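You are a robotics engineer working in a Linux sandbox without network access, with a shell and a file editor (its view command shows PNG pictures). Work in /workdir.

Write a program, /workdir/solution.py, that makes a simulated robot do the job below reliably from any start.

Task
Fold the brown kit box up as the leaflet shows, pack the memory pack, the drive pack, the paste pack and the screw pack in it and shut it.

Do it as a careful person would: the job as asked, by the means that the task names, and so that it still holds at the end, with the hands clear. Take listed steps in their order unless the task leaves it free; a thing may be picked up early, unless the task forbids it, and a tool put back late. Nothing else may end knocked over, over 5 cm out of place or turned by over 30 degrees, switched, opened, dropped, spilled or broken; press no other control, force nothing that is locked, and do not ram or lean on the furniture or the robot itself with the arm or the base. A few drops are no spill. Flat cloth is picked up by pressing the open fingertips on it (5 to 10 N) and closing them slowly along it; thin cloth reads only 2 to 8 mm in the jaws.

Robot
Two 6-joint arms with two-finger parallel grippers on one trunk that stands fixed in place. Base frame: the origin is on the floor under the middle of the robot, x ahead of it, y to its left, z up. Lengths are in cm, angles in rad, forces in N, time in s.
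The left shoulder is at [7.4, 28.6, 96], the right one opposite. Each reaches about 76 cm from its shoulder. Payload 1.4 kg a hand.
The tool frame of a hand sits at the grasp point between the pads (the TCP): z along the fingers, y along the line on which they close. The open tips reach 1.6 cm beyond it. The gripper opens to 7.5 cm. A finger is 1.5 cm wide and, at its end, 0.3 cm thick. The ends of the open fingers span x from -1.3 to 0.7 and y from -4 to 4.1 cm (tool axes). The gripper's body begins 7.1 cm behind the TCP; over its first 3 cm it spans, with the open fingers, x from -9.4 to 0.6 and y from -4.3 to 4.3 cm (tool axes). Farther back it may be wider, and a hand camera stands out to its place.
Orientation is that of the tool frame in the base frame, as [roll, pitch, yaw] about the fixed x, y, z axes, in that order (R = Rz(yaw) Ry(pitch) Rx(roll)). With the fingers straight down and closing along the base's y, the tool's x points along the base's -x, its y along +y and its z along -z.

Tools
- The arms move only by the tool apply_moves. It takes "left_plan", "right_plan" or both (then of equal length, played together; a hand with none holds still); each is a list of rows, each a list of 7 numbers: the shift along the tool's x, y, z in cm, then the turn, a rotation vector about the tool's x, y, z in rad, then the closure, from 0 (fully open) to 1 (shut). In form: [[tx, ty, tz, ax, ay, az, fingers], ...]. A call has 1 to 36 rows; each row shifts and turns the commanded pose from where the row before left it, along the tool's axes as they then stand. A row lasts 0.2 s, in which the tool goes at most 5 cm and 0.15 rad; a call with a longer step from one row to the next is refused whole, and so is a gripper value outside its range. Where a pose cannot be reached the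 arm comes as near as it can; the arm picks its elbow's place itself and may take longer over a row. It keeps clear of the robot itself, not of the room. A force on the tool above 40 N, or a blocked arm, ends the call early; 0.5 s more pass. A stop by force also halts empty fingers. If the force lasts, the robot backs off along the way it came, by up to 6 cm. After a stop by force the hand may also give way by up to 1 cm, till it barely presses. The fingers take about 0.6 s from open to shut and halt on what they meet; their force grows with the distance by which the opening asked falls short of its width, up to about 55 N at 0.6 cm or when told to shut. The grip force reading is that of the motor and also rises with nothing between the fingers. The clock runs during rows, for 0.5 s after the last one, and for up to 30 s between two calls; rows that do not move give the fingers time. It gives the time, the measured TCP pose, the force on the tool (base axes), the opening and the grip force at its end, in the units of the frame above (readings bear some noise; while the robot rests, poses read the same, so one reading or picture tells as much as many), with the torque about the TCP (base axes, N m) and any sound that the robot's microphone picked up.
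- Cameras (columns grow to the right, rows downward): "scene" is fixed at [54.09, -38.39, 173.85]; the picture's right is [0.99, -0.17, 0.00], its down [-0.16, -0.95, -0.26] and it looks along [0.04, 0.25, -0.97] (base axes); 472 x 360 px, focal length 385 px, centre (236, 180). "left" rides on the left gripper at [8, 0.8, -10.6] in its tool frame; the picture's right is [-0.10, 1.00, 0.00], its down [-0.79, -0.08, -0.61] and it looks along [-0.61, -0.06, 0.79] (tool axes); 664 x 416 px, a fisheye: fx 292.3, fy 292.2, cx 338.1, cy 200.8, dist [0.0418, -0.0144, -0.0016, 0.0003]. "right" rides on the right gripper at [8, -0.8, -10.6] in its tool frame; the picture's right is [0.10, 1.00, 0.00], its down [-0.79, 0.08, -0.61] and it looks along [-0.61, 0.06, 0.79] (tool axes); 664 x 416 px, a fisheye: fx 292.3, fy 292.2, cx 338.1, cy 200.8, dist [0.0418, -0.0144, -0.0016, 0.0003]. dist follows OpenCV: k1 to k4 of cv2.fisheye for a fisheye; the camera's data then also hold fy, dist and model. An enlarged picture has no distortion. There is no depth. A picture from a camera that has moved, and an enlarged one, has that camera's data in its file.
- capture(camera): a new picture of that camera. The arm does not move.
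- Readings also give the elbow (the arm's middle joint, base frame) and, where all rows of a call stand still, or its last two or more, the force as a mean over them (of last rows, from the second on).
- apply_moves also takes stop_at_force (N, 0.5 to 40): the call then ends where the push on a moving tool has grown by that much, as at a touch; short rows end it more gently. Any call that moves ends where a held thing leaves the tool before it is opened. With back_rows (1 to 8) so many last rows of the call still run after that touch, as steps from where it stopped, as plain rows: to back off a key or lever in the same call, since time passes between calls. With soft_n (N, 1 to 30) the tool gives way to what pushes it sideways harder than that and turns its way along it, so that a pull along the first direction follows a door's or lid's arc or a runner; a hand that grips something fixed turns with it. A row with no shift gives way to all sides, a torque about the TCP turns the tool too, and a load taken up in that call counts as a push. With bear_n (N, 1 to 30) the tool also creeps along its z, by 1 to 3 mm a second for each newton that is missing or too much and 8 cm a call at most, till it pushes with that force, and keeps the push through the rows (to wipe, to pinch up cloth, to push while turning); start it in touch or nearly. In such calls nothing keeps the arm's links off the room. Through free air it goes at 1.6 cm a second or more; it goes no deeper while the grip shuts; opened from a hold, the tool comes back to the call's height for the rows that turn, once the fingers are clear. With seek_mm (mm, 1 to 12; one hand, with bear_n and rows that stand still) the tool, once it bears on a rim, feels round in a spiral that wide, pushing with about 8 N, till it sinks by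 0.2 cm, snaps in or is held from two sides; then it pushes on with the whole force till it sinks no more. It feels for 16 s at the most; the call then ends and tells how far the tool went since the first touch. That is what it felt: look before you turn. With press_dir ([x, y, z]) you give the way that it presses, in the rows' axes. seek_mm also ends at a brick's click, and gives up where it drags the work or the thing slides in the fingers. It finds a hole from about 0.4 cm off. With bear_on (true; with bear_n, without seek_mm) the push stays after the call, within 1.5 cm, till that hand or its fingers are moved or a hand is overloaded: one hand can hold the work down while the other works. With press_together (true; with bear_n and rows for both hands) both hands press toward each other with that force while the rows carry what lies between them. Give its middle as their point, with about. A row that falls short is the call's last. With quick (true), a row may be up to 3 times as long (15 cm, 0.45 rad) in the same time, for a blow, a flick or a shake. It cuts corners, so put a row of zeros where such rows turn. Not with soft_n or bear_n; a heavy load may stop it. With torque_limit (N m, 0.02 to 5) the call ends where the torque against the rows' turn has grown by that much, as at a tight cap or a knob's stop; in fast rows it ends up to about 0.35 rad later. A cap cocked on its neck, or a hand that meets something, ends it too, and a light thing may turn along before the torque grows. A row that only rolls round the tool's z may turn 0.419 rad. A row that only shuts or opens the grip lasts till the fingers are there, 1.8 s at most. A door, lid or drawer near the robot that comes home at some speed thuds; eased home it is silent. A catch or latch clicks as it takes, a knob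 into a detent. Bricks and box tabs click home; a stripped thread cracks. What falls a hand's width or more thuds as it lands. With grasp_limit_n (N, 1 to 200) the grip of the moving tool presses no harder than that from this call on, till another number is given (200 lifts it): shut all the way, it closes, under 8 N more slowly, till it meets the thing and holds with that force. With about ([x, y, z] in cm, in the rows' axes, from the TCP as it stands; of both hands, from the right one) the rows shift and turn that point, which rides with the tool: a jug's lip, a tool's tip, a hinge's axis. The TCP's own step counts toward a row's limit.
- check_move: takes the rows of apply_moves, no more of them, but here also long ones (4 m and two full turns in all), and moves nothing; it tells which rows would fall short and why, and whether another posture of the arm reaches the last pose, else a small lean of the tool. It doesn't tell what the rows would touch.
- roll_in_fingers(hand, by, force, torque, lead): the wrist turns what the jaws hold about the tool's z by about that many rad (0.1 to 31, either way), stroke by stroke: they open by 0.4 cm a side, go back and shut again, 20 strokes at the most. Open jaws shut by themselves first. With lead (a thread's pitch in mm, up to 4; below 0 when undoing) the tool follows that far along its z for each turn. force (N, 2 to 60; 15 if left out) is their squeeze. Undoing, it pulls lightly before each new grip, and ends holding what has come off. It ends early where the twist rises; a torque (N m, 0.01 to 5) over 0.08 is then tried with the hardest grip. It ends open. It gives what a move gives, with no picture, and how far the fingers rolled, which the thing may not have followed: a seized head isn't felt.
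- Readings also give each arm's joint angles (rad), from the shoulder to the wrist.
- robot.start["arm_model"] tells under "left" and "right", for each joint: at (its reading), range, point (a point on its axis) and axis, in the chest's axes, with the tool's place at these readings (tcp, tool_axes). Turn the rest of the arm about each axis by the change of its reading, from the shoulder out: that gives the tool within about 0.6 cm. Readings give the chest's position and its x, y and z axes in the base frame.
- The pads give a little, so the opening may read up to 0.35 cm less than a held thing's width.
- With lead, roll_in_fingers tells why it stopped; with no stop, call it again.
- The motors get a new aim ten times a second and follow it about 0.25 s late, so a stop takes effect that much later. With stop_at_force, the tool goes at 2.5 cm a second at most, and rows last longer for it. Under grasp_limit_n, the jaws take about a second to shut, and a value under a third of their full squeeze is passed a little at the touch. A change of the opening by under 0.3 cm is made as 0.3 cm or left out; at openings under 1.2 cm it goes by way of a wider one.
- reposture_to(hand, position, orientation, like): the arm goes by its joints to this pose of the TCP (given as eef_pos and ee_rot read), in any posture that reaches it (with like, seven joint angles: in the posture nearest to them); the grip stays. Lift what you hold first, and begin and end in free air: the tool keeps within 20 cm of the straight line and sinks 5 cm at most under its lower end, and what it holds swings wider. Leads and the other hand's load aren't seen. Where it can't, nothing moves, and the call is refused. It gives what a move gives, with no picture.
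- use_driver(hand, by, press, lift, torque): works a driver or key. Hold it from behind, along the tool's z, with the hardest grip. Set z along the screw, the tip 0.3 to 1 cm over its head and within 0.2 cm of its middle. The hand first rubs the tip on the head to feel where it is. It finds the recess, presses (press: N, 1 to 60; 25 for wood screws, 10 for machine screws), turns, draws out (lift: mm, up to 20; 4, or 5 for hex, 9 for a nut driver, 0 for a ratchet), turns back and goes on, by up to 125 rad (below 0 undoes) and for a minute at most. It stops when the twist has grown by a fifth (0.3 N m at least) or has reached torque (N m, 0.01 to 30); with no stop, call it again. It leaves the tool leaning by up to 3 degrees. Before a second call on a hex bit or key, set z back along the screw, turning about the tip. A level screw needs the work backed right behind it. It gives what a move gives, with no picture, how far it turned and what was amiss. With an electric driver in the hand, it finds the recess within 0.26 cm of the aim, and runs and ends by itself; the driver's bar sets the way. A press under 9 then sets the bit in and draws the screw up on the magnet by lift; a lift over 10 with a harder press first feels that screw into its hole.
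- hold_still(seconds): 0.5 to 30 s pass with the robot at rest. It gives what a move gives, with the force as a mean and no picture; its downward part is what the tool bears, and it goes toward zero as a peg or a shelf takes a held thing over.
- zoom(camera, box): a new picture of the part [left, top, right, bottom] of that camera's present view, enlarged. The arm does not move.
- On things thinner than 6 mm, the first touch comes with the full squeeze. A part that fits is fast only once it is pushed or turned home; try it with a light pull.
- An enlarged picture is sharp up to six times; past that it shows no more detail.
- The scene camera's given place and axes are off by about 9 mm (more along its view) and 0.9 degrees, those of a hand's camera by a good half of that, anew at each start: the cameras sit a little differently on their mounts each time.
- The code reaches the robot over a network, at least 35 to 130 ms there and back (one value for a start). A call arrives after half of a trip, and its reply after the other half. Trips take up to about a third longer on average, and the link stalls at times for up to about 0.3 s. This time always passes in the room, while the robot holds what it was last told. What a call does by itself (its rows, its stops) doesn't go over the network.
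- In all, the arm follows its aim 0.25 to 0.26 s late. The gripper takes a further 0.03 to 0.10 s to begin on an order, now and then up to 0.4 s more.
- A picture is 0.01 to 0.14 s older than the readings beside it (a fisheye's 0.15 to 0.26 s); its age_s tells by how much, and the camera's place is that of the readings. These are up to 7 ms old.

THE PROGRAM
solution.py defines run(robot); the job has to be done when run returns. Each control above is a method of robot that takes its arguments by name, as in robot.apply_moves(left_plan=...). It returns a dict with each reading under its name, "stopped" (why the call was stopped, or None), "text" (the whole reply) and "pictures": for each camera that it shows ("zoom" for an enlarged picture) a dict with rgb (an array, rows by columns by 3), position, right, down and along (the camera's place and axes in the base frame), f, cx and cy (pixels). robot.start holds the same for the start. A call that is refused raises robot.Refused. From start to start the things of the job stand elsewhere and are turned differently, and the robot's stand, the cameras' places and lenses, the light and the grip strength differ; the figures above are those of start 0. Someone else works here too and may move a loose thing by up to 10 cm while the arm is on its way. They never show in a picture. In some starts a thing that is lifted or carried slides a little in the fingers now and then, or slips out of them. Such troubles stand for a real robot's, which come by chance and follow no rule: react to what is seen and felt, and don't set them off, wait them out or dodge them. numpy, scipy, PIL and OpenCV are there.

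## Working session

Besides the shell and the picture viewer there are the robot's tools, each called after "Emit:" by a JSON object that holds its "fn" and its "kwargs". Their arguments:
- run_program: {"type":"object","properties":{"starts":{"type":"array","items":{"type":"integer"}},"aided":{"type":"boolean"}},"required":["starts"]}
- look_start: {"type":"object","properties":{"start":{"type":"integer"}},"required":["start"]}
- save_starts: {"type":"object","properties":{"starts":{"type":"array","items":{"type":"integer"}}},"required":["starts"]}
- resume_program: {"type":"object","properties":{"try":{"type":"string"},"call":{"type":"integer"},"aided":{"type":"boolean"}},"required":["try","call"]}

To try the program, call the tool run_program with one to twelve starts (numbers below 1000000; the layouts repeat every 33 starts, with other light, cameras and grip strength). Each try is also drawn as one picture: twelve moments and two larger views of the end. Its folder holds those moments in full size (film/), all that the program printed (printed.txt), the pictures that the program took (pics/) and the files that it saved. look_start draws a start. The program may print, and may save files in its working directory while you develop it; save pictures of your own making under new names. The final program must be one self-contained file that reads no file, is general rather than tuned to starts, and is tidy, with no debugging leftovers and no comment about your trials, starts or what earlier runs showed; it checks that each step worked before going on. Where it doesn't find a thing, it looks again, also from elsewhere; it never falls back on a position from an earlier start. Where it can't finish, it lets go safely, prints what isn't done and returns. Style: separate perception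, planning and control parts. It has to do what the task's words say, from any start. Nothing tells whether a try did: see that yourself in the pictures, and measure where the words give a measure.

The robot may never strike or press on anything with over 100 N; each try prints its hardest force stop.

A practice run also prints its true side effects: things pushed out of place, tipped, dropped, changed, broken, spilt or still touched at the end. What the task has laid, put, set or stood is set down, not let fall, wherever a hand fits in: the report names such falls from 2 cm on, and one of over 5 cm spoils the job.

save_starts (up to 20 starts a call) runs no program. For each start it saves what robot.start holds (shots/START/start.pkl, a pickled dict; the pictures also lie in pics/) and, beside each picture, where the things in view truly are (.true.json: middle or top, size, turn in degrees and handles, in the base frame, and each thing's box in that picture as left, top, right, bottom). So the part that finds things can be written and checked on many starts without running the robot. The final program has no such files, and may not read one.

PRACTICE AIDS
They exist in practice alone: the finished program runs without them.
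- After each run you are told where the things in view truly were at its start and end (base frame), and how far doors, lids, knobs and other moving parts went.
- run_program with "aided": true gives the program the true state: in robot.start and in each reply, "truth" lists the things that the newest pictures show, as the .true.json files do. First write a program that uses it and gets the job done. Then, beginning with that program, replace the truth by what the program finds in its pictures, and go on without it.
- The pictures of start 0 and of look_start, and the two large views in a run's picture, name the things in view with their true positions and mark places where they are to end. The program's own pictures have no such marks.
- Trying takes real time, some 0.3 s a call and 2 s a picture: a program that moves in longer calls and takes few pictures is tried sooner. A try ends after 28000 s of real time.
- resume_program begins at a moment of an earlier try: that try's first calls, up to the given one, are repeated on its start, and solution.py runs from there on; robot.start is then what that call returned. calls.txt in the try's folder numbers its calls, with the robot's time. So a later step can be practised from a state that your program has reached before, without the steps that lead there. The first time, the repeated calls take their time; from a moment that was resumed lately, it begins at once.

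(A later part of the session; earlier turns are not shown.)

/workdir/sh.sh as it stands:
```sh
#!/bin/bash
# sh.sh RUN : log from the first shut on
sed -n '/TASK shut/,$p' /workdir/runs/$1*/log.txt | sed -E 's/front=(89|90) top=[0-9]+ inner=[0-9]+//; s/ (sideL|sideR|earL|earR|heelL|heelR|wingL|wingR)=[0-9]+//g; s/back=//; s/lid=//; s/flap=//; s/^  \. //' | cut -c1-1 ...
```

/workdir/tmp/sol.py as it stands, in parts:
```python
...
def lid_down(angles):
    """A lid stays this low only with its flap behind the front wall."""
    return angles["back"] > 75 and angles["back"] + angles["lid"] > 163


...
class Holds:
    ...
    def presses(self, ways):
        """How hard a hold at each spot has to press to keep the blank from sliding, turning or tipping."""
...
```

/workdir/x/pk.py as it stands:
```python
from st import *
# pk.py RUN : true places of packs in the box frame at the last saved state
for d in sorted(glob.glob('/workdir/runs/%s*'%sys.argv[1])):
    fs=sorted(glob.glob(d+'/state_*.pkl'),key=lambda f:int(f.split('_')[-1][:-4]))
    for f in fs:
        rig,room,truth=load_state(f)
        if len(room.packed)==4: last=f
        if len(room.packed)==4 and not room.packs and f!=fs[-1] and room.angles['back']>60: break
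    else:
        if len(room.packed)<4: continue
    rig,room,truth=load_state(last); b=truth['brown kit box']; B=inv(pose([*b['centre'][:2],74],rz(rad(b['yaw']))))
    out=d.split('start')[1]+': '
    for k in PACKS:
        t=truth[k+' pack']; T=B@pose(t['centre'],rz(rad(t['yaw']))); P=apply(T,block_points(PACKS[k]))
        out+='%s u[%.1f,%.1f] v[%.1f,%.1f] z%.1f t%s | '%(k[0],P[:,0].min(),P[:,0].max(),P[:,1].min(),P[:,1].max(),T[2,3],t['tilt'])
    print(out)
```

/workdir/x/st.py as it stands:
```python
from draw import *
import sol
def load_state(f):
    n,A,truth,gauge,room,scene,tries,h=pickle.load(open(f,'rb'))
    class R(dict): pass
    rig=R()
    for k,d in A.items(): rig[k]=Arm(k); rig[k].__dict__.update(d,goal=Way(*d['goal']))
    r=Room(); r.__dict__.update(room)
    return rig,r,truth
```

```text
truly, parts that move: brown kit box inner wall turns from 90 (shut) to 0 (open) degrees: -0 at the start, -0 to 105.7 on the way, 93.9 at the end; brown kit box left side turns from 90 (shut) to 0 (open) degrees: 0 at the start, 0 to 146.4 on the way, 89.8 at the end; brown kit box wall top turns from 90 (shut) to 0 (open) degrees: -0 at the start, -0 to 97.8 on the way, 85.2 at the end; brown kit box left front ear turns from 90 (shut) to 0 (open) degrees: -0 at the start, -27.9 to 155 on the way, 89.6 at the end; brown kit box front wall turns from 90 (shut) to 0 (open) degrees: -0 at the start, -0 to 90.6 on the way, 89.4 at the end; brown kit box left back ear turns from 90 (shut) to 0 (open) degrees: 0 at the start, -27.9 to 154.1 on the way, 90.1 at the end; brown kit box right front ear turns from 90 (shut) to 0 (open) degrees: -0 at the start, -70.3 to 154.1 on the way, 89.6 at the end; brown kit box back wall turns from 90 (shut) to 0 (open) degrees: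 -0 at the start, -1.8 to 90.6 on the way, 49.5 at the end
Stopped: could not shut the lid. Not done: shut it, put the tray back.

start 35: the program ran to its end; ended at 1726 s after 947 calls; force stops 1, the hardest at 40 N; side effects: none; picture: runs/070_start35/film.png
truly, at the start (base frame, cm): brown kit box middle [31.7, 23.7, 74.1], turned -67.0 degrees; memory pack middle [46.5, -16.7, 75.2], turned -164.0 degrees; brown kit box inside top [31.8, 23.8, 74.3], turned -67.0 degrees; drive pack middle [48.4, -23.4, 75.2], turned -164.0 degrees; paste pack middle [44.5, -9.9, 75.3], turned -164.0 degrees; screw pack middle [42.6, -3.5, 75.3], turned -164.0 degrees; brown kit box right front ear middle [28.2, 9.6, 74.1], turned to -0.0 degrees (shut 90.0, open 0.0); brown kit box right side middle [36.2, 13.1, 74.1], turned to 0.0 degrees (shut 90.0, open 0.0); brown kit box front wall middle [23.8, 20.3, 74.1], turned to -0.0 degrees (shut 90.0, open 0.0); goods tray middle [45.5, -13.3, 74.6], turned -164.0 degrees; brown kit box wall top middle [21.3, 19.3, 74.1], turned to -0.0 degrees (shut 90.0, open 0.0); brown kit box inner wall middle [18.8, 18.2, 74.1], turned to -0.0 degrees (shut 90.0, open 0.0); brown kit box right back ear middle [44.0, 16.4, 74.1], turned to 0.0 degrees (shut 90.0, open 0.0); brown kit box back wall middle [39.6, 27.1, 74.1], turned to -0.0 degrees (shut 90.0, open 0.0); brown kit box left front ear middle [19.1, 30.9, 74.1], turned to -0.0 degrees (shut 90.0, open 0.0); brown kit box left side middle [27.1, 34.3, 74.1], turned to 0.0 degrees (shut 90.0, open 0.0)
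truly, at the end (base frame, cm): brown kit box middle [39.4, 14.2, 74.1], turned -41.0 degrees; memory pack middle [40.9, 16.0, 75.1], turned -41.0 degrees; brown kit box inside top [39.5, 14.3, 74.3], turned -41.0 degrees; drive pack middle [40.6, 16.3, 76.8], turned -42.0 degrees; paste pack middle [37.7, 12.3, 75.2], turned -42.0 degrees; screw pack middle [37.9, 12.8, 77.0], turned -41.0 degrees; brown kit box left back ear middle [38.3, 22.9, 76.6], turned to 89.4 degrees (shut 90.0, open 0.0); brown kit box left lid wing middle [33.3, 20.1, 77.3], turned to 96.1 degrees (shut 90.0, open 0.0); brown kit box left side middle [32.5, 20.3, 76.6], turned to 89.1 degrees (shut 90.0, open 0.0); yellow cloth middle [49.3, -48.7, 75.8], its own corners [[37.8, -50.2, 74.2], [48.0, -48.2, 74.1], [54.5, -40.9, 74.6], [45.5, -53.9, 74.2]], 22% lying open; brown kit box back wall middle [43.5, 18.9, 76.6], turned to 87.3 degrees (shut 90.0, open 0.0); brown kit box lid middle [39.9, 14.7, 79.0], turned to 91.9 degrees (shut 90.0, open 0.0); brown kit box wall top middle [35.5, 9.8, 79.0], turned to 81.8 degrees (shut 90.0, open 0.0); brown kit box lid flap middle [36.1, 10.4, 77.1], turned to 87.7 degrees (shut 90.0, open 0.0); brown kit box inner wall middle [35.8, 10.1, 76.7], turned to 97.3 degrees (shut 90.0, open 0.0); brown kit box front wall middle [35.3, 9.6, 76.6], turned to 89.4 degrees (shut 90.0, open 0.0)
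truly, parts that move: brown kit box right front ear turns from 90 (shut) to 0 (open) degrees: -0 at the start, -27.4 to 152 on the way, 89.6 at the end; brown kit box right side turns from 90 (shut) to 0 (open) degrees: 0 at the start, 0 to 146 on the way, 89.1 at the end; brown kit box front wall turns from 90 (shut) to 0 (open) degrees: -0 at the start, -0.1 to 90.7 on the way, 89.4 at the end; brown kit box wall top turns from 90 (shut) to 0 (open) degrees: -0 at the start, -0.1 to 97.6 on the way, 81.8 at the end; brown kit box inner wall turns from 90 (shut) to 0 (open) degrees: -0 at the start, -0 to 105.7 on the way, 97.3 at the end; brown kit box right back ear turns from 90 (shut) to 0 (open) degrees: 0 at the start, -27.4 to 148.6 on the way, 89.3 at the end; brown kit box back wall turns from 90 (shut) to 0 (open) degrees: -0 at the start, -3.1 to 87.3 on the way, 87.3 at the end; brown kit box left front ear turns from 90 (shut) to 0 (open) degrees: -0 at the start, -19.6 to 153.4 on the way, 89.6 at the end
The box is folded, packed and shut.

start 36: the program ran to its end; ended at 2504 s after 1314 calls; force stops 1, the hardest at 40 N; side effects: none; picture: runs/070_start36/film.png
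truly, at the start (base frame, cm): brown kit box middle [38.1, 20.5, 74.1], turned -20.0 degrees; memory pack middle [60.5, 6.6, 75.2], turned -42.0 degrees; brown kit box inside top [38.2, 20.6, 74.3], turned -20.0 degrees; drive pack middle [65.1, 11.9, 75.2], turned -42.0 degrees; paste pack middle [55.8, 1.4, 75.3], turned -42.0 degrees; screw pack middle [51.3, -3.6, 75.3], turned -42.0 degrees; brown kit box inner wall middle [33.4, 7.3, 74.1], turned to -0.0 degrees (shut 90.0, open 0.0); brown kit box left side middle [27.2, 24.3, 74.1], turned to 0.0 degrees (shut 90.0, open 0.0); brown kit box left back ear middle [30.1, 32.4, 74.1], turned to 0.0 degrees (shut 90.0, open 0.0); brown kit box wall top middle [34.3, 9.8, 74.1], turned to -0.0 degrees (shut 90.0, open 0.0); brown kit box left front ear middle [24.3, 16.1, 74.1], turned to -0.0 degrees (shut 90.0, open 0.0); brown kit box back wall middle [41.0, 28.5, 74.1], turned to -0.0 degrees (shut 90.0, open 0.0); brown kit box front wall middle [35.3, 12.4, 74.1], turned to -0.0 degrees (shut 90.0, open 0.0); brown kit box left lid wing middle [34.0, 39.9, 74.1], turned to 0.0 degrees (shut 90.0, open 0.0); brown kit box lid middle [43.7, 36.1, 74.1], turned to -0.0 degrees (shut 90.0, open 0.0); brown kit box right front ear middle [46.1, 8.3, 74.1], turned to -0.0 degrees (shut 90.0, open 0.0)
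truly, at the end (base frame, cm): brown kit box middle [33.8, 7.4, 74.1], turned -37.0 degrees; memory pack middle [35.0, 8.8, 75.1], turned -38.0 degrees; brown kit box inside top [33.9, 7.5, 74.3], turned -37.0 degrees; drive pack middle [35.6, 8.5, 76.8], turned -37.0 degrees; paste pack middle [31.8, 4.6, 75.2], turned 145.0 degrees; screw pack middle [32.2, 4.3, 77.0], turned -34.0 degrees; brown kit box left lid wing middle [32.1, 19.3, 83.9], turned to 95.5 degrees (shut 90.0, open 0.0); brown kit box lid flap middle [39.4, 14.8, 89.9], turned to 70.1 degrees (shut 90.0, open 0.0); brown kit box lid middle [39.9, 15.5, 83.4], turned to 31.5 degrees (shut 90.0, open 0.0); brown kit box left back ear middle [32.1, 15.8, 76.6], turned to 92.5 degrees (shut 90.0, open 0.0); brown kit box left side middle [26.5, 12.9, 76.6], turned to 89.6 degrees (shut 90.0, open 0.0); brown kit box back wall middle [38.5, 13.5, 76.0], turned to 49.6 degrees (shut 90.0, open 0.0); brown kit box right lid wing middle [46.2, 8.6, 83.9], turned to 75.1 degrees (shut 90.0, open 0.0); brown kit box right back ear middle [42.4, 8.0, 76.6], turned to 91.1 degrees (shut 90.0, open 0.0); brown kit box wall top middle [30.2, 2.7, 79.0], turned to 85.8 degrees (shut 90.0, open 0.0); brown kit box inner wall middle [30.5, 3.0, 76.6], turned to 93.3 degrees (shut 90.0, open 0.0)
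truly, parts that move: brown kit box inner wall turns from 90 (shut) to 0 (open) degrees: -0 at the start, -0 to 102.1 on the way, 93.3 at the end; brown kit box left side turns from 90 (shut) to 0 (open) degrees: 0 at the start, 0 to 146.7 on the way, 89.6 at the end; brown kit box left back ear turns from 90 (shut) to 0 (open) degrees: 0 at the start, -27.9 to 156.9 on the way, 92.5 at the end; brown kit box wall top turns from 90 (shut) to 0 (open) degrees: -0 at the start, -0 to 97.5 on the way, 85.8 at the end; brown kit box left front ear turns from 90 (shut) to 0 (open) degrees: -0 at the start, -27.9 to 152.6 on the way, 89.6 at the end; brown kit box back wall turns from 90 (shut) to 0 (open) degrees: -0 at the start, -2.1 to 89.6 on the way, 49.6 at the end; brown kit box front wall turns from 90 (shut) to 0 (open) degrees: -0 at the start, -0.1 to 90.6 on the way, 89.4 at the end; brown kit box left lid wing turns from 90 (shut) to 0 (open) degrees: 0 at the start, 0 to 162.9 on the way, 95.5 at the end
Stopped: could not shut the lid. Not done: shut it, put the tray back.

start 43: the program ran to its end; ended at 1915 s after 1065 calls; force stops 0; side effects: none; picture: runs/070_start43/film.png
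truly, at the start (base frame, cm): brown kit box middle [39.2, 22.2, 74.1], turned -64.0 degrees; memory pack middle [64.0, 0.9, 75.2], turned -60.0 degrees; brown kit box inside top [39.3, 22.2, 74.3], turned -64.0 degrees; drive pack middle [70.0, 4.5, 75.2], turned -60.0 degrees; paste pack middle [57.9, -2.6, 75.3], turned -60.0 degrees; screw pack middle [52.2, -6.0, 75.3], turned -60.0 degrees; brown kit box wall top middle [29.0, 17.2, 74.1], turned to -0.0 degrees (shut 90.0, open 0.0); brown kit box inner wall middle [26.6, 16.0, 74.1], turned to -0.0 degrees (shut 90.0, open 0.0); brown kit box front wall middle [31.5, 18.4, 74.1], turned to -0.0 degrees (shut 90.0, open 0.0); brown kit box left front ear middle [26.2, 28.7, 74.1], turned to -0.0 degrees (shut 90.0, open 0.0); brown kit box right front ear middle [36.4, 8.0, 74.1], turned to -0.0 degrees (shut 90.0, open 0.0); brown kit box left side middle [34.1, 32.6, 74.1], turned to 0.0 degrees (shut 90.0, open 0.0); brown kit box right side middle [44.2, 11.8, 74.1], turned to 0.0 degrees (shut 90.0, open 0.0); brown kit box back wall middle [46.9, 25.9, 74.1], turned to -0.0 degrees (shut 90.0, open 0.0); brown kit box left back ear middle [41.8, 36.3, 74.1], turned to 0.0 degrees (shut 90.0, open 0.0); brown kit box right back ear middle [51.9, 15.5, 74.1], turned to 0.0 degrees (shut 90.0, open 0.0)
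truly, at the end (base frame, cm): brown kit box middle [38.6, 8.2, 74.1], turned -41.0 degrees; memory pack middle [40.8, 10.0, 75.1], turned -44.0 degrees; brown kit box inside top [38.7, 8.4, 74.3], turned -41.0 degrees; drive pack middle [40.9, 9.6, 76.8], turned -45.0 degrees; paste pack middle [37.8, 6.0, 75.2], turned -41.0 degrees; screw pack middle [37.1, 6.3, 77.0], turned -41.0 degrees; brown kit box left back ear middle [37.6, 16.9, 76.6], turned to 89.4 degrees (shut 90.0, open 0.0); brown kit box left lid wing middle [32.6, 14.2, 77.1], turned to 98.4 degrees (shut 90.0, open 0.0); brown kit box left side middle [31.7, 14.3, 76.6], turned to 89.6 degrees (shut 90.0, open 0.0); brown kit box back wall middle [42.7, 12.9, 76.6], turned to 87.4 degrees (shut 90.0, open 0.0); brown kit box lid middle [39.1, 8.8, 78.9], turned to 93.2 degrees (shut 90.0, open 0.0); brown kit box left front ear middle [30.0, 8.0, 76.6], turned to 89.6 degrees (shut 90.0, open 0.0); brown kit box wall top middle [34.7, 3.8, 79.0], turned to 81.9 degrees (shut 90.0, open 0.0); brown kit box lid flap middle [35.3, 4.5, 76.9], turned to 86.5 degrees (shut 90.0, open 0.0); brown kit box right back ear middle [47.3, 8.4, 76.6], turned to 89.4 degrees (shut 90.0, open 0.0); brown kit box inner wall middle [35.0, 4.1, 76.7], turned to 97.1 degrees (shut 90.0, open 0.0)
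truly, parts that move: brown kit box wall top turns from 90 (shut) to 0 (open) degrees: -0 at the start, -2.6 to 97.6 on the way, 81.9 at the end; brown kit box inner wall turns from 90 (shut) to 0 (open) degrees: -0 at the start, -2.9 to 101.6 on the way, 97.1 at the end; brown kit box front wall turns from 90 (shut) to 0 (open) degrees: -0 at the start, -0.7 to 90.8 on the way, 89.4 at the end; brown kit box left front ear turns from 90 (shut) to 0 (open) degrees: -0 at the start, -18.7 to 151.1 on the way, 89.6 at the end; brown kit box right front ear turns from 90 (shut) to 0 (open) degrees: -0 at the start, -26.9 to 153.6 on the way, 89.6 at the end; brown kit box left side turns from 90 (shut) to 0 (open) degrees: 0 at the start, -0.3 to 142.8 on the way, 89.6 at the end; brown kit box right side turns from 90 (shut) to 0 (open) degrees: 0 at the start, 0 to 145.8 on the way, 89.7 at the end; brown kit box back wall turns from 90 (shut) to 0 (open) degrees: -0 at the start, -1.8 to 87.4 on the way, 87.4 at the end
The box is folded, packed and shut.

start 49: the program ran to its end; ended at 1664 s after 942 calls; force stops 0; side effects: none; picture: runs/070_start49/film.png
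truly, at the start (base frame, cm): brown kit box middle [49.4, 21.6, 74.1], turned -35.0 degrees; memory pack middle [73.5, 1.5, 75.2], turned -17.0 degrees; brown kit box inside top [49.5, 21.7, 74.3], turned -35.0 degrees; drive pack middle [75.5, 8.2, 75.2], turned -17.0 degrees; paste pack middle [71.5, -5.2, 75.3], turned -17.0 degrees; screw pack middle [69.5, -11.6, 75.3], turned -17.0 degrees; brown kit box left front ear middle [35.0, 21.2, 74.1], turned to -0.0 degrees (shut 90.0, open 0.0); brown kit box left side middle [40.0, 28.3, 74.1], turned to 0.0 degrees (shut 90.0, open 0.0); brown kit box front wall middle [44.5, 14.6, 74.1], turned to -0.0 degrees (shut 90.0, open 0.0); brown kit box left back ear middle [45.0, 35.2, 74.1], turned to 0.0 degrees (shut 90.0, open 0.0); brown kit box wall top middle [42.9, 12.4, 74.1], turned to -0.0 degrees (shut 90.0, open 0.0); brown kit box inner wall middle [41.3, 10.2, 74.1], turned to -0.0 degrees (shut 90.0, open 0.0); brown kit box back wall middle [54.4, 28.6, 74.1], turned to -0.0 degrees (shut 90.0, open 0.0); brown kit box left lid wing middle [50.7, 41.4, 74.1], turned to 0.0 degrees (shut 90.0, open 0.0); brown kit box right front ear middle [53.8, 7.8, 74.1], turned to -0.0 degrees (shut 90.0, open 0.0); brown kit box right side middle [58.9, 14.9, 74.1], turned to 0.0 degrees (shut 90.0, open 0.0)
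truly, at the end (base frame, cm): brown kit box middle [39.6, 4.5, 74.1], turned -42.0 degrees; memory pack middle [42.0, 4.8, 75.1], turned -40.0 degrees; brown kit box inside top [39.7, 4.6, 74.3], turned -42.0 degrees; drive pack middle [41.8, 5.3, 76.8], turned -41.0 degrees; paste pack middle [37.2, 3.3, 75.2], turned 137.0 degrees; screw pack middle [36.9, 3.5, 77.0], turned 137.0 degrees; brown kit box left back ear middle [38.7, 13.1, 76.5], turned to 89.5 degrees (shut 90.0, open 0.0); brown kit box left lid wing middle [33.5, 10.5, 77.1], turned to 95.7 degrees (shut 90.0, open 0.0); brown kit box left side middle [32.8, 10.5, 76.6], turned to 90.6 degrees (shut 90.0, open 0.0); brown kit box back wall middle [43.8, 9.2, 76.6], turned to 87.4 degrees (shut 90.0, open 0.0); brown kit box lid middle [40.1, 5.0, 78.9], turned to 93.4 degrees (shut 90.0, open 0.0); brown kit box wall top middle [35.7, 0.1, 79.0], turned to 81.9 degrees (shut 90.0, open 0.0); brown kit box lid flap middle [36.2, 0.7, 76.8], turned to 86.3 degrees (shut 90.0, open 0.0); brown kit box front wall middle [35.5, -0.1, 76.6], turned to 89.5 degrees (shut 90.0, open 0.0); brown kit box inner wall middle [35.9, 0.4, 76.7], turned to 97.2 degrees (shut 90.0, open 0.0); brown kit box right back ear middle [48.3, 4.5, 76.6], turned to 89.4 degrees (shut 90.0, open 0.0)
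truly, parts that move: brown kit box left front ear turns from 90 (shut) to 0 (open) degrees: -0 at the start, -22.7 to 155.5 on the way, 89.6 at the end; brown kit box left side turns from 90 (shut) to 0 (open) degrees: 0 at the start, 0 to 144.3 on the way, 90.6 at the end; brown kit box front wall turns from 90 (shut) to 0 (open) degrees: -0 at the start, -0 to 90.6 on the way, 89.5 at the end; brown kit box left back ear turns from 90 (shut) to 0 (open) degrees: 0 at the start, -22.7 to 157.9 on the way, 89.5 at the end; brown kit box wall top turns from 90 (shut) to 0 (open) degrees: -0 at the start, -0 to 97.3 on the way, 81.9 at the end; brown kit box inner wall turns from 90 (shut) to 0 (open) degrees: -0 at the start, -0 to 99.7 on the way, 97.2 at the end; brown kit box back wall turns from 90 (shut) to 0 (open) degrees: -0 at the start, -1.7 to 87.4 on the way, 87.4 at the end; brown kit box left lid wing turns from 90 (shut) to 0 (open) degrees: 0 at the start, 0 to 162.6 on the way, 95.7 at the end
The box is folded, packed and shut.

start 56: the program ran to its end; ended at 1760 s after 941 calls; force stops 2, the hardest at 40 N; side effects: none; picture: runs/070_start56/film.png
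truly, at the start (base frame, cm): brown kit box middle [29.5, 16.0, 74.1], turned -81.0 degrees; memory pack middle [47.2, -3.6, 75.2], turned 119.0 degrees; brown kit box inside top [29.6, 16.1, 74.3], turned -81.0 degrees; drive pack middle [41.0, -7.0, 75.2], turned 119.0 degrees; paste pack middle [53.3, -0.1, 75.3], turned 119.0 degrees; screw pack middle [59.1, 3.1, 75.3], turned 119.0 degrees; brown kit box back wall middle [37.9, 17.4, 74.1], turned to -0.0 degrees (shut 90.0, open 0.0); brown kit box right side middle [31.4, 4.6, 74.1], turned to 0.0 degrees (shut 90.0, open 0.0); brown kit box front wall middle [21.0, 14.6, 74.1], turned to -0.0 degrees (shut 90.0, open 0.0); brown kit box right back ear middle [39.8, 6.0, 74.1], turned to 0.0 degrees (shut 90.0, open 0.0); brown kit box wall top middle [18.3, 14.2, 74.1], turned to -0.0 degrees (shut 90.0, open 0.0); brown kit box right front ear middle [22.7, 3.2, 74.1], turned to -0.0 degrees (shut 90.0, open 0.0); brown kit box left side middle [27.6, 27.5, 74.1], turned to 0.0 degrees (shut 90.0, open 0.0); brown kit box inner wall middle [15.6, 13.8, 74.1], turned to -0.0 degrees (shut 90.0, open 0.0); brown kit box lid middle [45.9, 18.8, 74.1], turned to -0.0 degrees (shut 90.0, open 0.0); brown kit box left back ear middle [36.0, 28.8, 74.1], turned to 0.0 degrees (shut 90.0, open 0.0)
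truly, at the end (base frame, cm): brown kit box middle [36.8, 11.7, 74.1], turned -56.0 degrees; memory pack middle [39.0, 13.0, 75.1], turned 124.0 degrees; brown kit box inside top [36.9, 11.8, 74.3], turned -56.0 degrees; drive pack middle [39.2, 13.2, 76.8], turned 124.0 degrees; paste pack middle [35.2, 9.7, 75.2], turned 125.0 degrees; screw pack middle [36.3, 8.6, 77.0], turned 124.0 degrees; brown kit box left lid wing middle [32.3, 19.0, 77.2], turned to 93.9 degrees (shut 90.0, open 0.0); brown kit box left side middle [31.6, 19.2, 76.6], turned to 90.2 degrees (shut 90.0, open 0.0); brown kit box left back ear middle [38.0, 20.3, 76.5], turned to 89.4 degrees (shut 90.0, open 0.0); brown kit box lid middle [37.4, 12.1, 79.0], turned to 92.4 degrees (shut 90.0, open 0.0); brown kit box back wall middle [42.0, 15.2, 76.6], turned to 87.4 degrees (shut 90.0, open 0.0); brown kit box wall top middle [31.9, 8.4, 79.0], turned to 82.0 degrees (shut 90.0, open 0.0); brown kit box lid flap middle [32.6, 8.8, 77.0], turned to 87.1 degrees (shut 90.0, open 0.0); brown kit box inner wall middle [32.2, 8.6, 76.7], turned to 97.1 degrees (shut 90.0, open 0.0); brown kit box front wall middle [31.7, 8.2, 76.6], turned to 89.5 degrees (shut 90.0, open 0.0); brown kit box right back ear middle [45.2, 9.6, 76.5], turned to 89.4 degrees (shut 90.0, open 0.0)
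truly, parts that move: brown kit box back wall turns from 90 (shut) to 0 (open) degrees: -0 at the start, -3.2 to 87.4 on the way, 87.4 at the end; brown kit box right side turns from 90 (shut) to 0 (open) degrees: 0 at the start, 0 to 146.5 on the way, 90.2 at the end; brown kit box front wall turns from 90 (shut) to 0 (open) degrees: -0 at the start, -0.3 to 90.7 on the way, 89.5 at the end; brown kit box right back ear turns from 90 (shut) to 0 (open) degrees: 0 at the start, -27.9 to 155.4 on the way, 89.4 at the end; brown kit box wall top turns from 90 (shut) to 0 (open) degrees: -0 at the start, -0 to 97.4 on the way, 82 at the end; brown kit box right front ear turns from 90 (shut) to 0 (open) degrees: -0 at the start, -27.9 to 151.3 on the way, 89.6 at the end; brown kit box left side turns from 90 (shut) to 0 (open) degrees: 0 at the start, -0.3 to 144.3 on the way, 90.2 at the end; brown kit box inner wall turns from 90 (shut) to 0 (open) degrees: -0 at the start, -0 to 102.1 on the way, 97.1 at the end
The box is folded, packed and shut.

start 62: the program ran to its end; ended at 1676 s after 934 calls; force stops 0; side effects: none; picture: runs/070_start62/film.png
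truly, at the start (base frame, cm): brown kit box middle [40.8, 10.3, 74.1], turned -56.0 degrees; memory pack middle [66.0, -8.7, 75.2], turned -62.0 degrees; brown kit box inside top [40.9, 10.4, 74.3], turned -56.0 degrees; drive pack middle [72.2, -5.4, 75.2], turned -62.0 degrees; paste pack middle [59.8, -12.0, 75.3], turned -62.0 degrees; screw pack middle [53.9, -15.1, 75.3], turned -62.0 degrees; brown kit box left front ear middle [27.1, 14.9, 74.1], turned to -0.0 degrees (shut 90.0, open 0.0); brown kit box front wall middle [33.7, 5.4, 74.1], turned to -0.0 degrees (shut 90.0, open 0.0); brown kit box wall top middle [31.4, 3.9, 74.1], turned to -0.0 degrees (shut 90.0, open 0.0); brown kit box inner wall middle [29.2, 2.4, 74.1], turned to -0.0 degrees (shut 90.0, open 0.0); brown kit box left side middle [34.3, 19.8, 74.1], turned to 0.0 degrees (shut 90.0, open 0.0); brown kit box right front ear middle [40.1, -4.2, 74.1], turned to -0.0 degrees (shut 90.0, open 0.0); brown kit box left back ear middle [41.3, 24.6, 74.1], turned to 0.0 degrees (shut 90.0, open 0.0); brown kit box back wall middle [47.9, 15.1, 74.1], turned to -0.0 degrees (shut 90.0, open 0.0); brown kit box right side middle [47.3, 0.7, 74.1], turned to 0.0 degrees (shut 90.0, open 0.0); brown kit box right back ear middle [54.3, 5.5, 74.1], turned to 0.0 degrees (shut 90.0, open 0.0)
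truly, at the end (base frame, cm): brown kit box middle [38.5, 3.6, 74.1], turned -41.0 degrees; memory pack middle [40.4, 4.7, 75.1], turned -41.0 degrees; brown kit box inside top [38.6, 3.8, 74.3], turned -41.0 degrees; drive pack middle [40.6, 5.7, 76.8], turned -40.0 degrees; paste pack middle [36.6, 1.9, 75.2], turned 138.0 degrees; screw pack middle [36.9, 2.0, 77.0], turned 139.0 degrees; brown kit box left back ear middle [37.5, 12.3, 76.5], turned to 89.4 degrees (shut 90.0, open 0.0); brown kit box left lid wing middle [32.3, 9.8, 77.0], turned to 88.1 degrees (shut 90.0, open 0.0); brown kit box left side middle [31.7, 9.7, 76.6], turned to 90.3 degrees (shut 90.0, open 0.0); brown kit box back wall middle [42.6, 8.3, 76.6], turned to 87.5 degrees (shut 90.0, open 0.0); brown kit box lid middle [39.0, 4.2, 78.8], turned to 94.4 degrees (shut 90.0, open 0.0); brown kit box wall top middle [34.6, -0.8, 79.0], turned to 81.3 degrees (shut 90.0, open 0.0); brown kit box front wall middle [34.4, -1.0, 76.6], turned to 89.5 degrees (shut 90.0, open 0.0); brown kit box inner wall middle [34.9, -0.5, 76.7], turned to 97.8 degrees (shut 90.0, open 0.0); brown kit box lid flap middle [35.2, -0.1, 76.6], turned to 85.3 degrees (shut 90.0, open 0.0); brown kit box right side middle [45.4, -2.4, 76.6], turned to 90.4 degrees (shut 90.0, open 0.0)
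truly, parts that move: brown kit box left front ear turns from 90 (shut) to 0 (open) degrees: -0 at the start, -34.5 to 151.5 on the way, 89.6 at the end; brown kit box front wall turns from 90 (shut) to 0 (open) degrees: -0 at the start, -0 to 90.8 on the way, 89.5 at the end; brown kit box wall top turns from 90 (shut) to 0 (open) degrees: -0 at the start, -0 to 97.2 on the way, 81.3 at the end; brown kit box inner wall turns from 90 (shut) to 0 (open) degrees: -0 at the start, -0 to 102.5 on the way, 97.8 at the end; brown kit box left side turns from 90 (shut) to 0 (open) degrees: 0 at the start, -0.1 to 148.2 on the way, 90.3 at the end; brown kit box right front ear turns from 90 (shut) to 0 (open) degrees: -0 at the start, -50.1 to 153.1 on the way, 89.6 at the end; brown kit box left back ear turns from 90 (shut) to 0 (open) degrees: 0 at the start, -34.4 to 152.4 on the way, 89.4 at the end; brown kit box back wall turns from 90 (shut) to 0 (open) degrees: -0 at the start, -1.9 to 87.5 on the way, 87.5 at the end
The box is folded, packed and shut.

start 65: the program ran to its end; ended at 1702 s after 928 calls; force stops 0; side effects: none; picture: runs/070_start65/film.png
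truly, at the start (base frame, cm): brown kit box middle [42.0, 13.0, 74.1], turned -42.0 degrees; memory pack middle [56.6, -7.9, 75.2], turned 143.0 degrees; brown kit box inside top [42.1, 13.1, 74.3], turned -42.0 degrees; drive pack middle [52.4, -13.5, 75.2], turned 143.0 degrees; paste pack middle [60.8, -2.3, 75.3], turned 143.0 degrees; screw pack middle [64.8, 3.0, 75.3], turned 143.0 degrees; brown kit box left front ear middle [27.5, 14.1, 74.1], turned to -0.0 degrees (shut 90.0, open 0.0); brown kit box left side middle [33.3, 20.7, 74.1], turned to 0.0 degrees (shut 90.0, open 0.0); brown kit box front wall middle [36.3, 6.6, 74.1], turned to -0.0 degrees (shut 90.0, open 0.0); brown kit box wall top middle [34.4, 4.5, 74.1], turned to -0.0 degrees (shut 90.0, open 0.0); brown kit box inner wall middle [32.6, 2.5, 74.1], turned to -0.0 degrees (shut 90.0, open 0.0); brown kit box left back ear middle [39.0, 27.0, 74.1], turned to 0.0 degrees (shut 90.0, open 0.0); brown kit box back wall middle [47.6, 19.4, 74.1], turned to -0.0 degrees (shut 90.0, open 0.0); brown kit box right front ear middle [44.8, -1.2, 74.1], turned to -0.0 degrees (shut 90.0, open 0.0); brown kit box right side middle [50.6, 5.3, 74.1], turned to 0.0 degrees (shut 90.0, open 0.0); brown kit box left lid wing middle [45.4, 32.6, 74.1], turned to 0.0 degrees (shut 90.0, open 0.0)
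truly, at the end (base frame, cm): brown kit box middle [39.0, 3.1, 74.1], turned -41.0 degrees; memory pack middle [41.0, 5.0, 75.1], turned 131.0 degrees; brown kit box inside top [39.1, 3.3, 74.3], turned -41.0 degrees; drive pack middle [41.7, 4.6, 76.8], turned 129.0 degrees; paste pack middle [38.1, 1.6, 75.2], turned 137.0 degrees; screw pack middle [38.8, 0.9, 77.0], turned 136.0 degrees; brown kit box left back ear middle [38.0, 11.8, 76.5], turned to 89.4 degrees (shut 90.0, open 0.0); brown kit box left lid wing middle [32.8, 9.3, 76.9], turned to 89.5 degrees (shut 90.0, open 0.0); brown kit box left side middle [32.1, 9.2, 76.6], turned to 90.0 degrees (shut 90.0, open 0.0); brown kit box back wall middle [43.1, 7.8, 76.6], turned to 87.5 degrees (shut 90.0, open 0.0); brown kit box lid middle [39.5, 3.7, 78.7], turned to 95.1 degrees (shut 90.0, open 0.0); brown kit box left front ear middle [30.5, 2.9, 76.6], turned to 89.6 degrees (shut 90.0, open 0.0); brown kit box wall top middle [35.1, -1.3, 79.0], turned to 84.6 degrees (shut 90.0, open 0.0); brown kit box front wall middle [34.9, -1.5, 76.6], turned to 89.4 degrees (shut 90.0, open 0.0); brown kit box inner wall middle [35.4, -1.0, 76.7], turned to 94.6 degrees (shut 90.0, open 0.0); brown kit box lid flap middle [35.7, -0.6, 76.5], turned to 84.6 degrees (shut 90.0, open 0.0)
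truly, parts that move: brown kit box left front ear turns from 90 (shut) to 0 (open) degrees: -0 at the start, -27.7 to 155.5 on the way, 89.6 at the end; brown kit box left side turns from 90 (shut) to 0 (open) degrees: 0 at the start, -0.2 to 146.1 on the way, 90 at the end; brown kit box front wall turns from 90 (shut) to 0 (open) degrees: -0 at the start, -0 to 90.6 on the way, 89.4 at the end; brown kit box wall top turns from 90 (shut) to 0 (open) degrees: -0 at the start, -0 to 97.3 on the way, 84.6 at the end; brown kit box inner wall turns from 90 (shut) to 0 (open) degrees: -0 at the start, -0 to 99.2 on the way, 94.6 at the end; brown kit box left back ear turns from 90 (shut) to 0 (open) degrees: 0 at the start, -27.7 to 148.2 on the way, 89.4 at the end; brown kit box back wall turns from 90 (shut) to 0 (open) degrees: -0 at the start, -2 to 87.5 on the way, 87.5 at the end; brown kit box right front ear turns from 90 (shut) to 0 (open) degrees: -0 at the start, -42.6 to 154.1 on the way, 89.6 at the end
The box is folded, packed and shut.
```

```bash
cd /workdir; python3 x/sum.py 070; cd x; python3 pk.py 070
```

```text
0: lid=10 lid=24 sL=0 sR=36 sL=5 sL=26 sR=85 sL=84 hL=90 eR=89 m1 eL=90 m1 hR=86 sR=85 sL=85 front=46 tuck !F531 NT=54/29 seat=53/29 seat=54/29 m1 wL=80 wL=92 wR=34 wR=38 wR=86 m1 flap !A795 !A797 !A799=65 TROUBLE END t=1433 real=1556
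35: lid=9 m1 lid=20 sR=37 m1 !F150 NT m1 sL=27 sR=86 sL=85 hL=88 eR=89 m1 hR=87 eL=90 sR !A383=87 sL=85 front=46 m1 tuck=74/105 seat=81/98 m1 wL=3 wL=69 lid=15 wL=96 wR=10 wR=92 m1 flap=66 back=29 ME DR PA SC m2 SHUT=87/89/90 lvl=87/92/88 END t=1726 real=1879
36: lid=10 lid=28 m1 sL=30 sR=41 sL=87 sR=88 hL=90 eR=89 m1 hR=85 m1 eL=90 sR=89 sL=87 front=46 m1 tuck=78/100 seat=80/98 m1 wL !F532=0 wL=82 wL=96 m1 wR=90 m1 wR=92 m1 flap=70 m4 hR=92 m1 hL=94 m1 back=30 TRAY ME DR PA SC TRAY SHUT !L1053 NT=38/30/57 m1 SHUT !L1097 NT=46/31/57 m1 SHUT !L1141 !L1145 NT=48/31/70 m1 SHUT !L1190 !L1194 !L1198 NT=48/31/70 m1 SHUT !L1243 !L1247 !L1251 NT=48/31/64 m1 SHUT !L1297 NT=50/32/70 TROUBLE END t=2504 real=2731
40: m1 lid=12 lid=19 sL=31 sR=28 sL=86 sR=88 hL=90 eR=92 m1 eL=91 m1 hR=88 sR=89 m2 sL=87 front=46 tuck=76/102 seat=81/98 wL=89 m1 wR=90 m1 flap=64 back=29 TRAY ME DR PA SC TRAY m1 SHUT !L810=87/85/92 lvl=87/91/88 END t=1484 real=1701
43: m1 lid=12 lid=20 sL=0 sR=40 sL=30 sR=86 sL=84 hL=89 eR=90 m1 hR=86 m1 eL=89 sR !A418 !A421 !A423 !A424 !A425 !A426=87 sL=85 hR=90 sR=87 front=45 m1 tuck=78/101 seat=81/98 m1 wL=0 wL=0 wL=41 wL=99 m1 wR=91 m2 flap=67 back=30 ME DR DR PA SC SC m1 SHUT !L1027=87/90/90 lvl=87/93/86 END t=1915 real=2065
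49: m1 lid=10 lid=25 sL=31 sR=49 sR=88 sL=85 hL=93 eR=88 m1 eL=92 m1 hR=86 sR=89 m1 sL=86 front=44 tuck=79/100 seat=81/98 m1 wL=84 wR=6 wR !B603 NT=31 wL=97 wR=90 m2 flap=66 m1 back=31 TRAY ME DR PA SC TRAY SHUT !L910=87/89/90 lvl=87/93/86 END t=1664 real=1898
56: lid=9 m1 lid=25 sR=40 m1 sL=31 sR=86 sL=86 hL=87 m1 eR=89 hR=89 m1 eL !F345=-10 eL=91 sL=86 front=45 m1 tuck=78/101 seat=81/98 m1 wL=0 wL=76 wL=94 m1 wR=93 m1 flap=60 m1 hR=93 back=30 ME DR PA SC SC !F860 m1 SHUT=87/92/88 lvl=87/92/87 END t=1760 real=1992
58: m1 lid !F77=11 lid=24 sL=34 sR=32 sL=87 sR=92 hL=91 eR=91 m1 eL=91 m1 hR=88 sR=92 m1 sL=88 front=45 tuck=75/104 seat=81/98 m1 wL=84 wL=95 wR=86 m1 flap=63 m1 back=30 TRAY ME DR PA SC TRAY SHUT !L828 !L832 !L836 !L840 NT=48/28/58 m1 SHUT !L884 !L888 NT=49/28/50 m1 SHUT !L931 !L935 NT=49/28/59 SHUT !L968 NT=49/28/54 m1 SHUT !L1013 NT=50/29/52 m1 SHUT !L1060 !L1064 NT=50/28/64 TROUBLE END t=1991 real=2341
62: m1 lid=11 lid=23 sL=0 sL=34 sR=43 sR=90 sL=88 hL=90 eR=78 m1 eL=89 m1 hR=89 sR=90 m1 sL=89 eR=91 front=44 tuck=77/102 seat=81/98 m1 wL=86 wR=86 m1 flap=62 m1 back=30 TRAY ME DR PA SC TRAY SHUT !L895=87/89/90 lvl=88/94/85 END t=1676 real=1938
65: m1 lid=11 lid=24 sL=26 sR=37 sR=89 sL=86 hL=87 eR=91 m1 hR=86 eL=90 sR NOWAY=79 sR=90 front=47 tuck=0/0 tuck=80/99 seat=84/95 m1 wL=90 wR=84 wR=84 wR=91 m1 flap=67 m2 back=30 ME DR PA PA m1 SC SC m1 SHUT !L891=86/84/92 lvl=88/95/85 END t=1702 real=1988
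35: s u[-2.7,2.3] v[-3.7,-0.3] z3.0 t0 | p u[-4.1,4.0] v[-4.0,-1.1] z1.2 t0 | m u[-4.3,4.2] v[0.2,4.4] z1.1 t0 | d u[-5.4,4.5] v[0.3,4.5] z2.8 t0 | 
36: s u[-2.0,3.2] v[-5.3,-1.6] z3.0 t0 | p u[-4.0,4.1] v[-5.0,-1.9] z1.2 t0 | m u[-4.2,4.4] v[-0.3,4.0] z1.1 t0 | d u[-4.1,5.7] v[-0.0,4.0] z2.8 t0 | 
40: s u[-2.2,2.8] v[-3.7,-0.3] z3.0 t0 | p u[-3.5,4.5] v[-3.9,-1.1] z1.2 t0 | m u[-3.8,4.7] v[0.3,4.7] z1.1 t0 | d u[-4.0,5.8] v[0.5,4.7] z2.8 t0 | 
43: s u[-2.4,2.6] v[-4.1,-0.7] z3.0 t0 | p u[-3.2,4.8] v[-3.6,-0.8] z1.2 t0 | m u[-3.8,4.9] v[0.4,5.0] z1.1 t0 | d u[-4.2,5.8] v[0.2,4.9] z2.8 t0 | 
49: s u[-3.9,1.2] v[-4.3,-0.8] z3.0 t0 | p u[-5.0,3.0] v[-4.0,-1.0] z1.2 t0 | m u[-2.7,5.9] v[-0.4,4.1] z1.1 t0 | d u[-3.8,6.0] v[-0.0,4.2] z2.8 t0 | 
56: s u[-0.2,4.8] v[-3.8,-0.4] z3.0 t0 | p u[-3.3,4.8] v[-3.9,-1.0] z1.2 t0 | m u[-4.1,4.4] v[0.5,4.7] z1.1 t0 | d u[-4.8,5.0] v[0.8,4.8] z2.8 t0 | 
58: s u[-2.7,2.3] v[-4.5,-1.1] z3.0 t0 | p u[-4.3,3.8] v[-4.5,-1.6] z1.2 t0 | m u[-4.3,4.2] v[-0.4,3.8] z1.1 t0 | d u[-5.7,4.2] v[-0.2,4.0] z2.8 t0 | 
62: s u[-2.6,2.4] v[-4.0,-0.6] z3.0 t0 | p u[-4.3,3.8] v[-3.9,-1.0] z1.2 t0 | m u[-3.5,5.0] v[-0.0,4.2] z1.1 t0 | d u[-4.7,5.1] v[0.9,5.0] z2.8 t0 | 
65: s u[-1.3,3.9] v[-3.6,0.0] z3.0 t0 | p u[-3.7,4.4] v[-3.3,-0.2] z1.2 t0 | m u[-4.2,4.8] v[0.1,5.4] z1.1 t0 | d u[-4.1,6.2] v[0.1,5.7] z2.8 t0 | 
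```

```bash
cd /workdir
./sh.sh 070_start58 | head -30; ./sh.sh 070_start36 | sed -n '1,22p'
```

```text
TASK shut the lid left cost 2.5 z 0.2,0.0,-1.0 hold 8.3,-5.8,-12.0 t=1548 real=1790
check813 47/116 d 0.1,-0.2,-0.2
hold m -0.2,-0.2,-0.5 f -2.8,-0.5,-10.4 [38.8,3.5,-43] 31 20 63
near m 0.1,-0.0,0.1 f -0.2,-0.0,-0.3 [38.8,3.5,-43] 30 20 63
~ m 0.2,-0.1,-0.0 f 0.0,-0.3,0.4 [38.8,3.5,-43] 30 20 63
~ m -0.1,-0.1,0.0 f -0.3,-0.4,0.3 [38.8,3.5,-43] 44 32 63
~ m 0.0,0.2,-0.0 f -0.3,-0.8,0.3 [38.7,3.5,-43] 59 41 63
~ m -0.0,0.5,0.4 f 0.2,-2.9,-3.5 [38.7,3.5,-42] 69 54 63
~ m -0.1,1.8,1.8 f 1.6,-4.9,-10.1 [38.1,3.3,-39] 70 54 63
~ m -0.1,2.4,2.3 f 2.2,-6.4,-15.0 [38.1,3.3,-39] 72 54 63
~ m 0.0,1.9,0.7 f 1.0,-6.0,-9.2 [37.5,3.1,-35] 74 53 68
  !! 1578.5 828 stopped in row 2 (left hand): the held thing left the tool; ']
~ m 0.0,1.3,0.4 f 0.4,-4.9,-8.0 [37.4,3.0,-35] 79 50 60
  !! 1583.4 832 stopped in row 2 (left hand): the held thing left the tool; ']
~ m 0.1,0.9,0.6 f 0.2,-3.2,-8.4 [37.1,2.7,-34] 81 49 61
  !! 1588.2 836 stopped in row 2 (left hand): the held thing left the tool; ']
~ m -0.0,1.0,0.4 f -0.1,-2.3,-7.1 [37.1,2.7,-35] 85 46 66
  !! 1593.8 840 stopped in row 1 (left hand): the held thing left the tool; ']
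~ m 0.2,2.4,1.9 f -0.3,-0.4,1.0 [37.0,2.5,-36] 84 41 72
~ m 0.0,2.1,1.7 f -0.5,-3.0,-10.5 [37.0,2.5,-36] 77 50 67
~ m -0.1,3.4,2.2 f -0.6,-3.3,-11.9 [37.1,2.5,-36] 70 54 67
over m -0.1,3.4,2.2 f -0.6,-3.3,-11.9 [37.1,2.5,-36] 70 54 67
away m -0.5,1.9,0.5 f 0.5,-3.6,-0.7 [36.5,2.3,-33] 91 30 58
  NOT THROUGH m -0.6,1.9,0.6 f 0.5,-3.4,-0.9 [36.4,2.2,-33] 90 30 58
  JUMP 847 apply_moves ['left_plan'] [36.4, 2.2, 74.1] -33.0 -> [34.4, -2.6, 74.1] -25.0
 look851 0.39 d -0.1,-0.1,-0.1 [34.4,-2.6,-25]  48 28 58 | ERR 
# state 851 call 851
move 40.0,4.0,-42.0 via 40.0,4.0,-42.0 pinch {'r': [9.0, -2.0]}
check855 61/139 d -0.0,-0.0,0.1
  JUMP 858 apply_moves ['right_plan'] [34.4, -2.7, 74.1] -24.0 -> [38.7, 3.6, 74.2] -42.0
TASK shut the lid left cost 2.4 z 0.2,0.0,-1.0 hold 8.3,-5.9,-12.0 t=2031 real=2227
check1035 36/101 d -0.1,-0.2,-0.8
hold m -0.1,-0.2,-0.6 f -3.0,-0.1,-11.2 [38.9,10.6,-42] 31 23 70
near m 0.0,0.0,-0.1 f 0.0,0.0,0.3 [38.9,10.6,-42] 30 23 70
~ m -0.2,-0.2,-0.3 f 0.0,-0.6,1.7 [38.9,10.6,-42] 30 24 70
~ m 0.1,-0.3,0.3 f 0.1,0.1,-1.0 [38.9,10.6,-42] 44 36 70
~ m 0.2,0.1,0.1 f -0.1,-0.3,-1.0 [38.9,10.6,-42] 57 47 70
~ m -0.3,0.7,0.5 f 1.3,-3.6,-6.6 [38.4,10.4,-39] 62 59 70
~ m -0.2,2.5,2.0 f 2.6,-6.2,-13.4 [38.2,10.3,-38] 62 59 70
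~ m 0.1,3.6,2.6 f 2.7,-8.1,-15.1 [38.2,10.3,-38] 63 59 70
~ m 0.2,3.1,1.3 f 1.3,-8.1,-11.3 [38.0,10.3,-37] 65 58 70
~ m 0.2,3.1,1.4 f 0.7,-8.0,-10.5 [38.0,10.2,-37] 64 58 70
~ m 0.0,3.0,1.7 f 0.4,-7.5,-8.8 [37.7,10.1,-35] 65 58 70
~ m -0.0,3.0,2.0 f -0.3,-7.0,-8.9 [37.5,10.1,-34] 66 57 70
~ m -0.1,3.4,2.8 f 0.1,-7.1,-11.0 [37.5,10.0,-34] 65 57 70
~ m -0.0,3.4,3.3 f 0.3,-3.9,-14.6 [37.5,10.0,-34] 67 57 67
  !! 2063.7 1053 stopped in row 2 (left hand): the held thing left the tool; ']
~ m 0.0,3.7,2.4 f 0.2,-4.7,-9.0 [37.0,9.5,-34] 65 57 56
over m 0.0,3.7,2.4 f 0.2,-4.7,-9.0 [37.0,9.5,-34] 65 57 56
  JUMP 1057 apply_moves ['left_plan'] [37.0, 9.5, 74.1] -34.0 -> [35.6, 8.8, 74.1] -25.0
away m -1.1,1.8,0.8 f 1.4,-3.2,-2.3 [35.6,8.8,-25] 79 37 56
  NOT THROUGH m -1.0,1.7,0.7 f 1.3,-3.1,-2.0 [35.5,8.4,-25] 77 41 55
```

```bash
cd /workdir; sed -n '/TASK tuck/,$p' runs/070_start0/log.txt | sed -E 's/ (sideL|sideR|earL|earR|heelL|heelR)=(8[4-9]|9[0-4])//g; s/^  \. //' | head -32 | cut -c1-210; echo; grep -h "!!" runs/070_*/log.txt | grep -E "force|block" | cut -c1-110
```

```text
TASK tuck the inner wall in right cost 1.4 z -0.0,0.3,-1.0 hold -0.0,3.5,-8.0 t=874 real=1037
check511 22/63 d 0.1,-0.2,-0.1
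hold m -0.4,0.3,-0.4 f -0.5,1.1,-6.8 [38.9,6.0,15] front=46
near m 0.1,-0.0,-0.1 f -0.3,-0.1,0.5 [38.9,6.0,15] front=46
~ m -0.1,0.3,0.0 f 0.5,-0.2,1.2 [38.9,6.0,15] front=76 top=4 inner=3
~ m -0.0,-0.4,-0.1 f 0.5,0.9,0.1 [38.9,6.0,15] front=88 top=4 inner=3
~ m -0.0,0.1,-0.1 f 0.1,2.3,-0.5 [38.9,6.0,15] front=91 top=11 inner=9
~ m 0.1,-0.7,-0.3 f -0.2,4.7,-2.3 [38.9,6.0,15] front=91 top=19 inner=12 earL=104 earR=105
~ m 0.1,-0.3,-0.2 f -0.5,3.5,-2.3 [38.9,6.0,15] front=92 top=43 inner=12 earL=105 earR=106
~ m 0.0,-0.6,0.1 f -0.8,5.5,-4.3 [38.9,6.0,15] front=91 top=68 inner=11 earL=103 earR=104
over m 0.0,-0.6,0.1 f -0.8,5.5,-4.3 [38.9,6.0,15] front=91 top=68 inner=11 earL=103 earR=104
  !! 904.1 531 stopped in row 9 (right hand): the force on the tool passed its limit at 40 N (the readings are from after the stop); the commanded pose is now the 
down m 0.0,0.0,0.0 f 0.5,-0.1,1.7 [38.9,6.1,15] front=90 top=97 inner=56
away m -0.3,0.1,-0.3 f 0.2,-0.2,1.2 [39.2,5.7,15] front=66 top=63 inner=32
  NOT THROUGH m -0.2,0.0,-0.3 f 0.2,-0.2,1.1 [39.2,5.7,15] front=65 top=63 inner=32
 look540 0.30 d -0.1,0.1,-0.1 [39.1,6.0,15] front=52 top=54 inner=29 lid=21 | ERR front+38 top+26 inner+69 sideL+5 sideR+5
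# state 540 call 540
TASK press the front wall home left cost 0.0 z -0.0,0.0,-1.0 None t=919 real=1089
check544 23/100 d 0.2,-0.2,-0.1
near m 0.0,-0.1,0.1 f -0.2,0.3,-0.1 [39.1,5.9,15] front=45 top=53 inner=29
home m -0.7,2.4,-4.0 f -0.3,0.4,0.7 [39.1,5.9,15] front=44 top=53 inner=29
away m 0.2,0.3,-0.2 f -0.4,-0.5,0.6 [39.1,5.9,15] front=44 top=53 inner=29
through m 0.2,0.3,-0.2 f -0.4,-0.5,0.6 [39.1,5.9,15] front=44 top=53 inner=29
 look555 0.29 d -0.0,0.1,-0.2 [39.1,5.9,15] front=44 top=53 inner=29 lid=21 | ERR front+46 top+27 inner+69 sideL+5 sideR+5
# state 555 call 555
TASK press the front wall home left cost 0.9 z -0.2,0.0,-1.0 None t=940 real=1106
check559 30/116 d -0.3,-0.2,-0.8
near m -0.0,-0.0,0.0 f -0.0,0.3,0.3 [39.1,5.9,15] front=44 top=53 inner=29
home m -0.3,1.9,-3.5 f 0.5,0.2,-1.7 [39.2,5.9,15] front=35 top=78 inner=40
away m -0.0,0.2,-0.3 f -0.0,0.1,0.8 [39.2,5.9,15] front=41 top=54 inner=29
through m -0.0,0.2,-0.3 f -0.0,0.1,0.8 [39.2,5.9,15] front=41 top=54 inner=29
 look569 0.29 d -0.0,0.1,0.0 [39.2,5.9,15] front=41 top=54 inner=29 lid=21 | ERR front+49 top+26 inner+69 sideL+5 sideR+5

  !! 904.1 531 stopped in row 9 (right hand): the force on the tool passed its limit at 40 N (the readings are
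  !! 273.9 150 stopped in row 4 (left hand): the force on the tool passed its limit at 40 N (the readings are 
  !! 962.9 532 stopped in row 10 (right hand): the force on the tool passed its limit at 40 N (the readings ar
  !! 777.3 418 stopped in row 35 (left hand): the arm was blocked (arm near the other arm); ']
  !! 1044.2 603 stopped in row 1 (right hand): the arm was blocked (hand on something outside); ']
  !! 677.1 345 stopped in row 8 (left hand): the force on the tool passed its limit at 40 N (the readings are 
  !! 1635.8 860 stopped in row 1 (left hand): the force on the tool passed its limit at 40 N (the readings are
  !! 165.7 77 stopped in row 6 (right hand): the force on the tool passed its limit at 40 N (the readings are 
```

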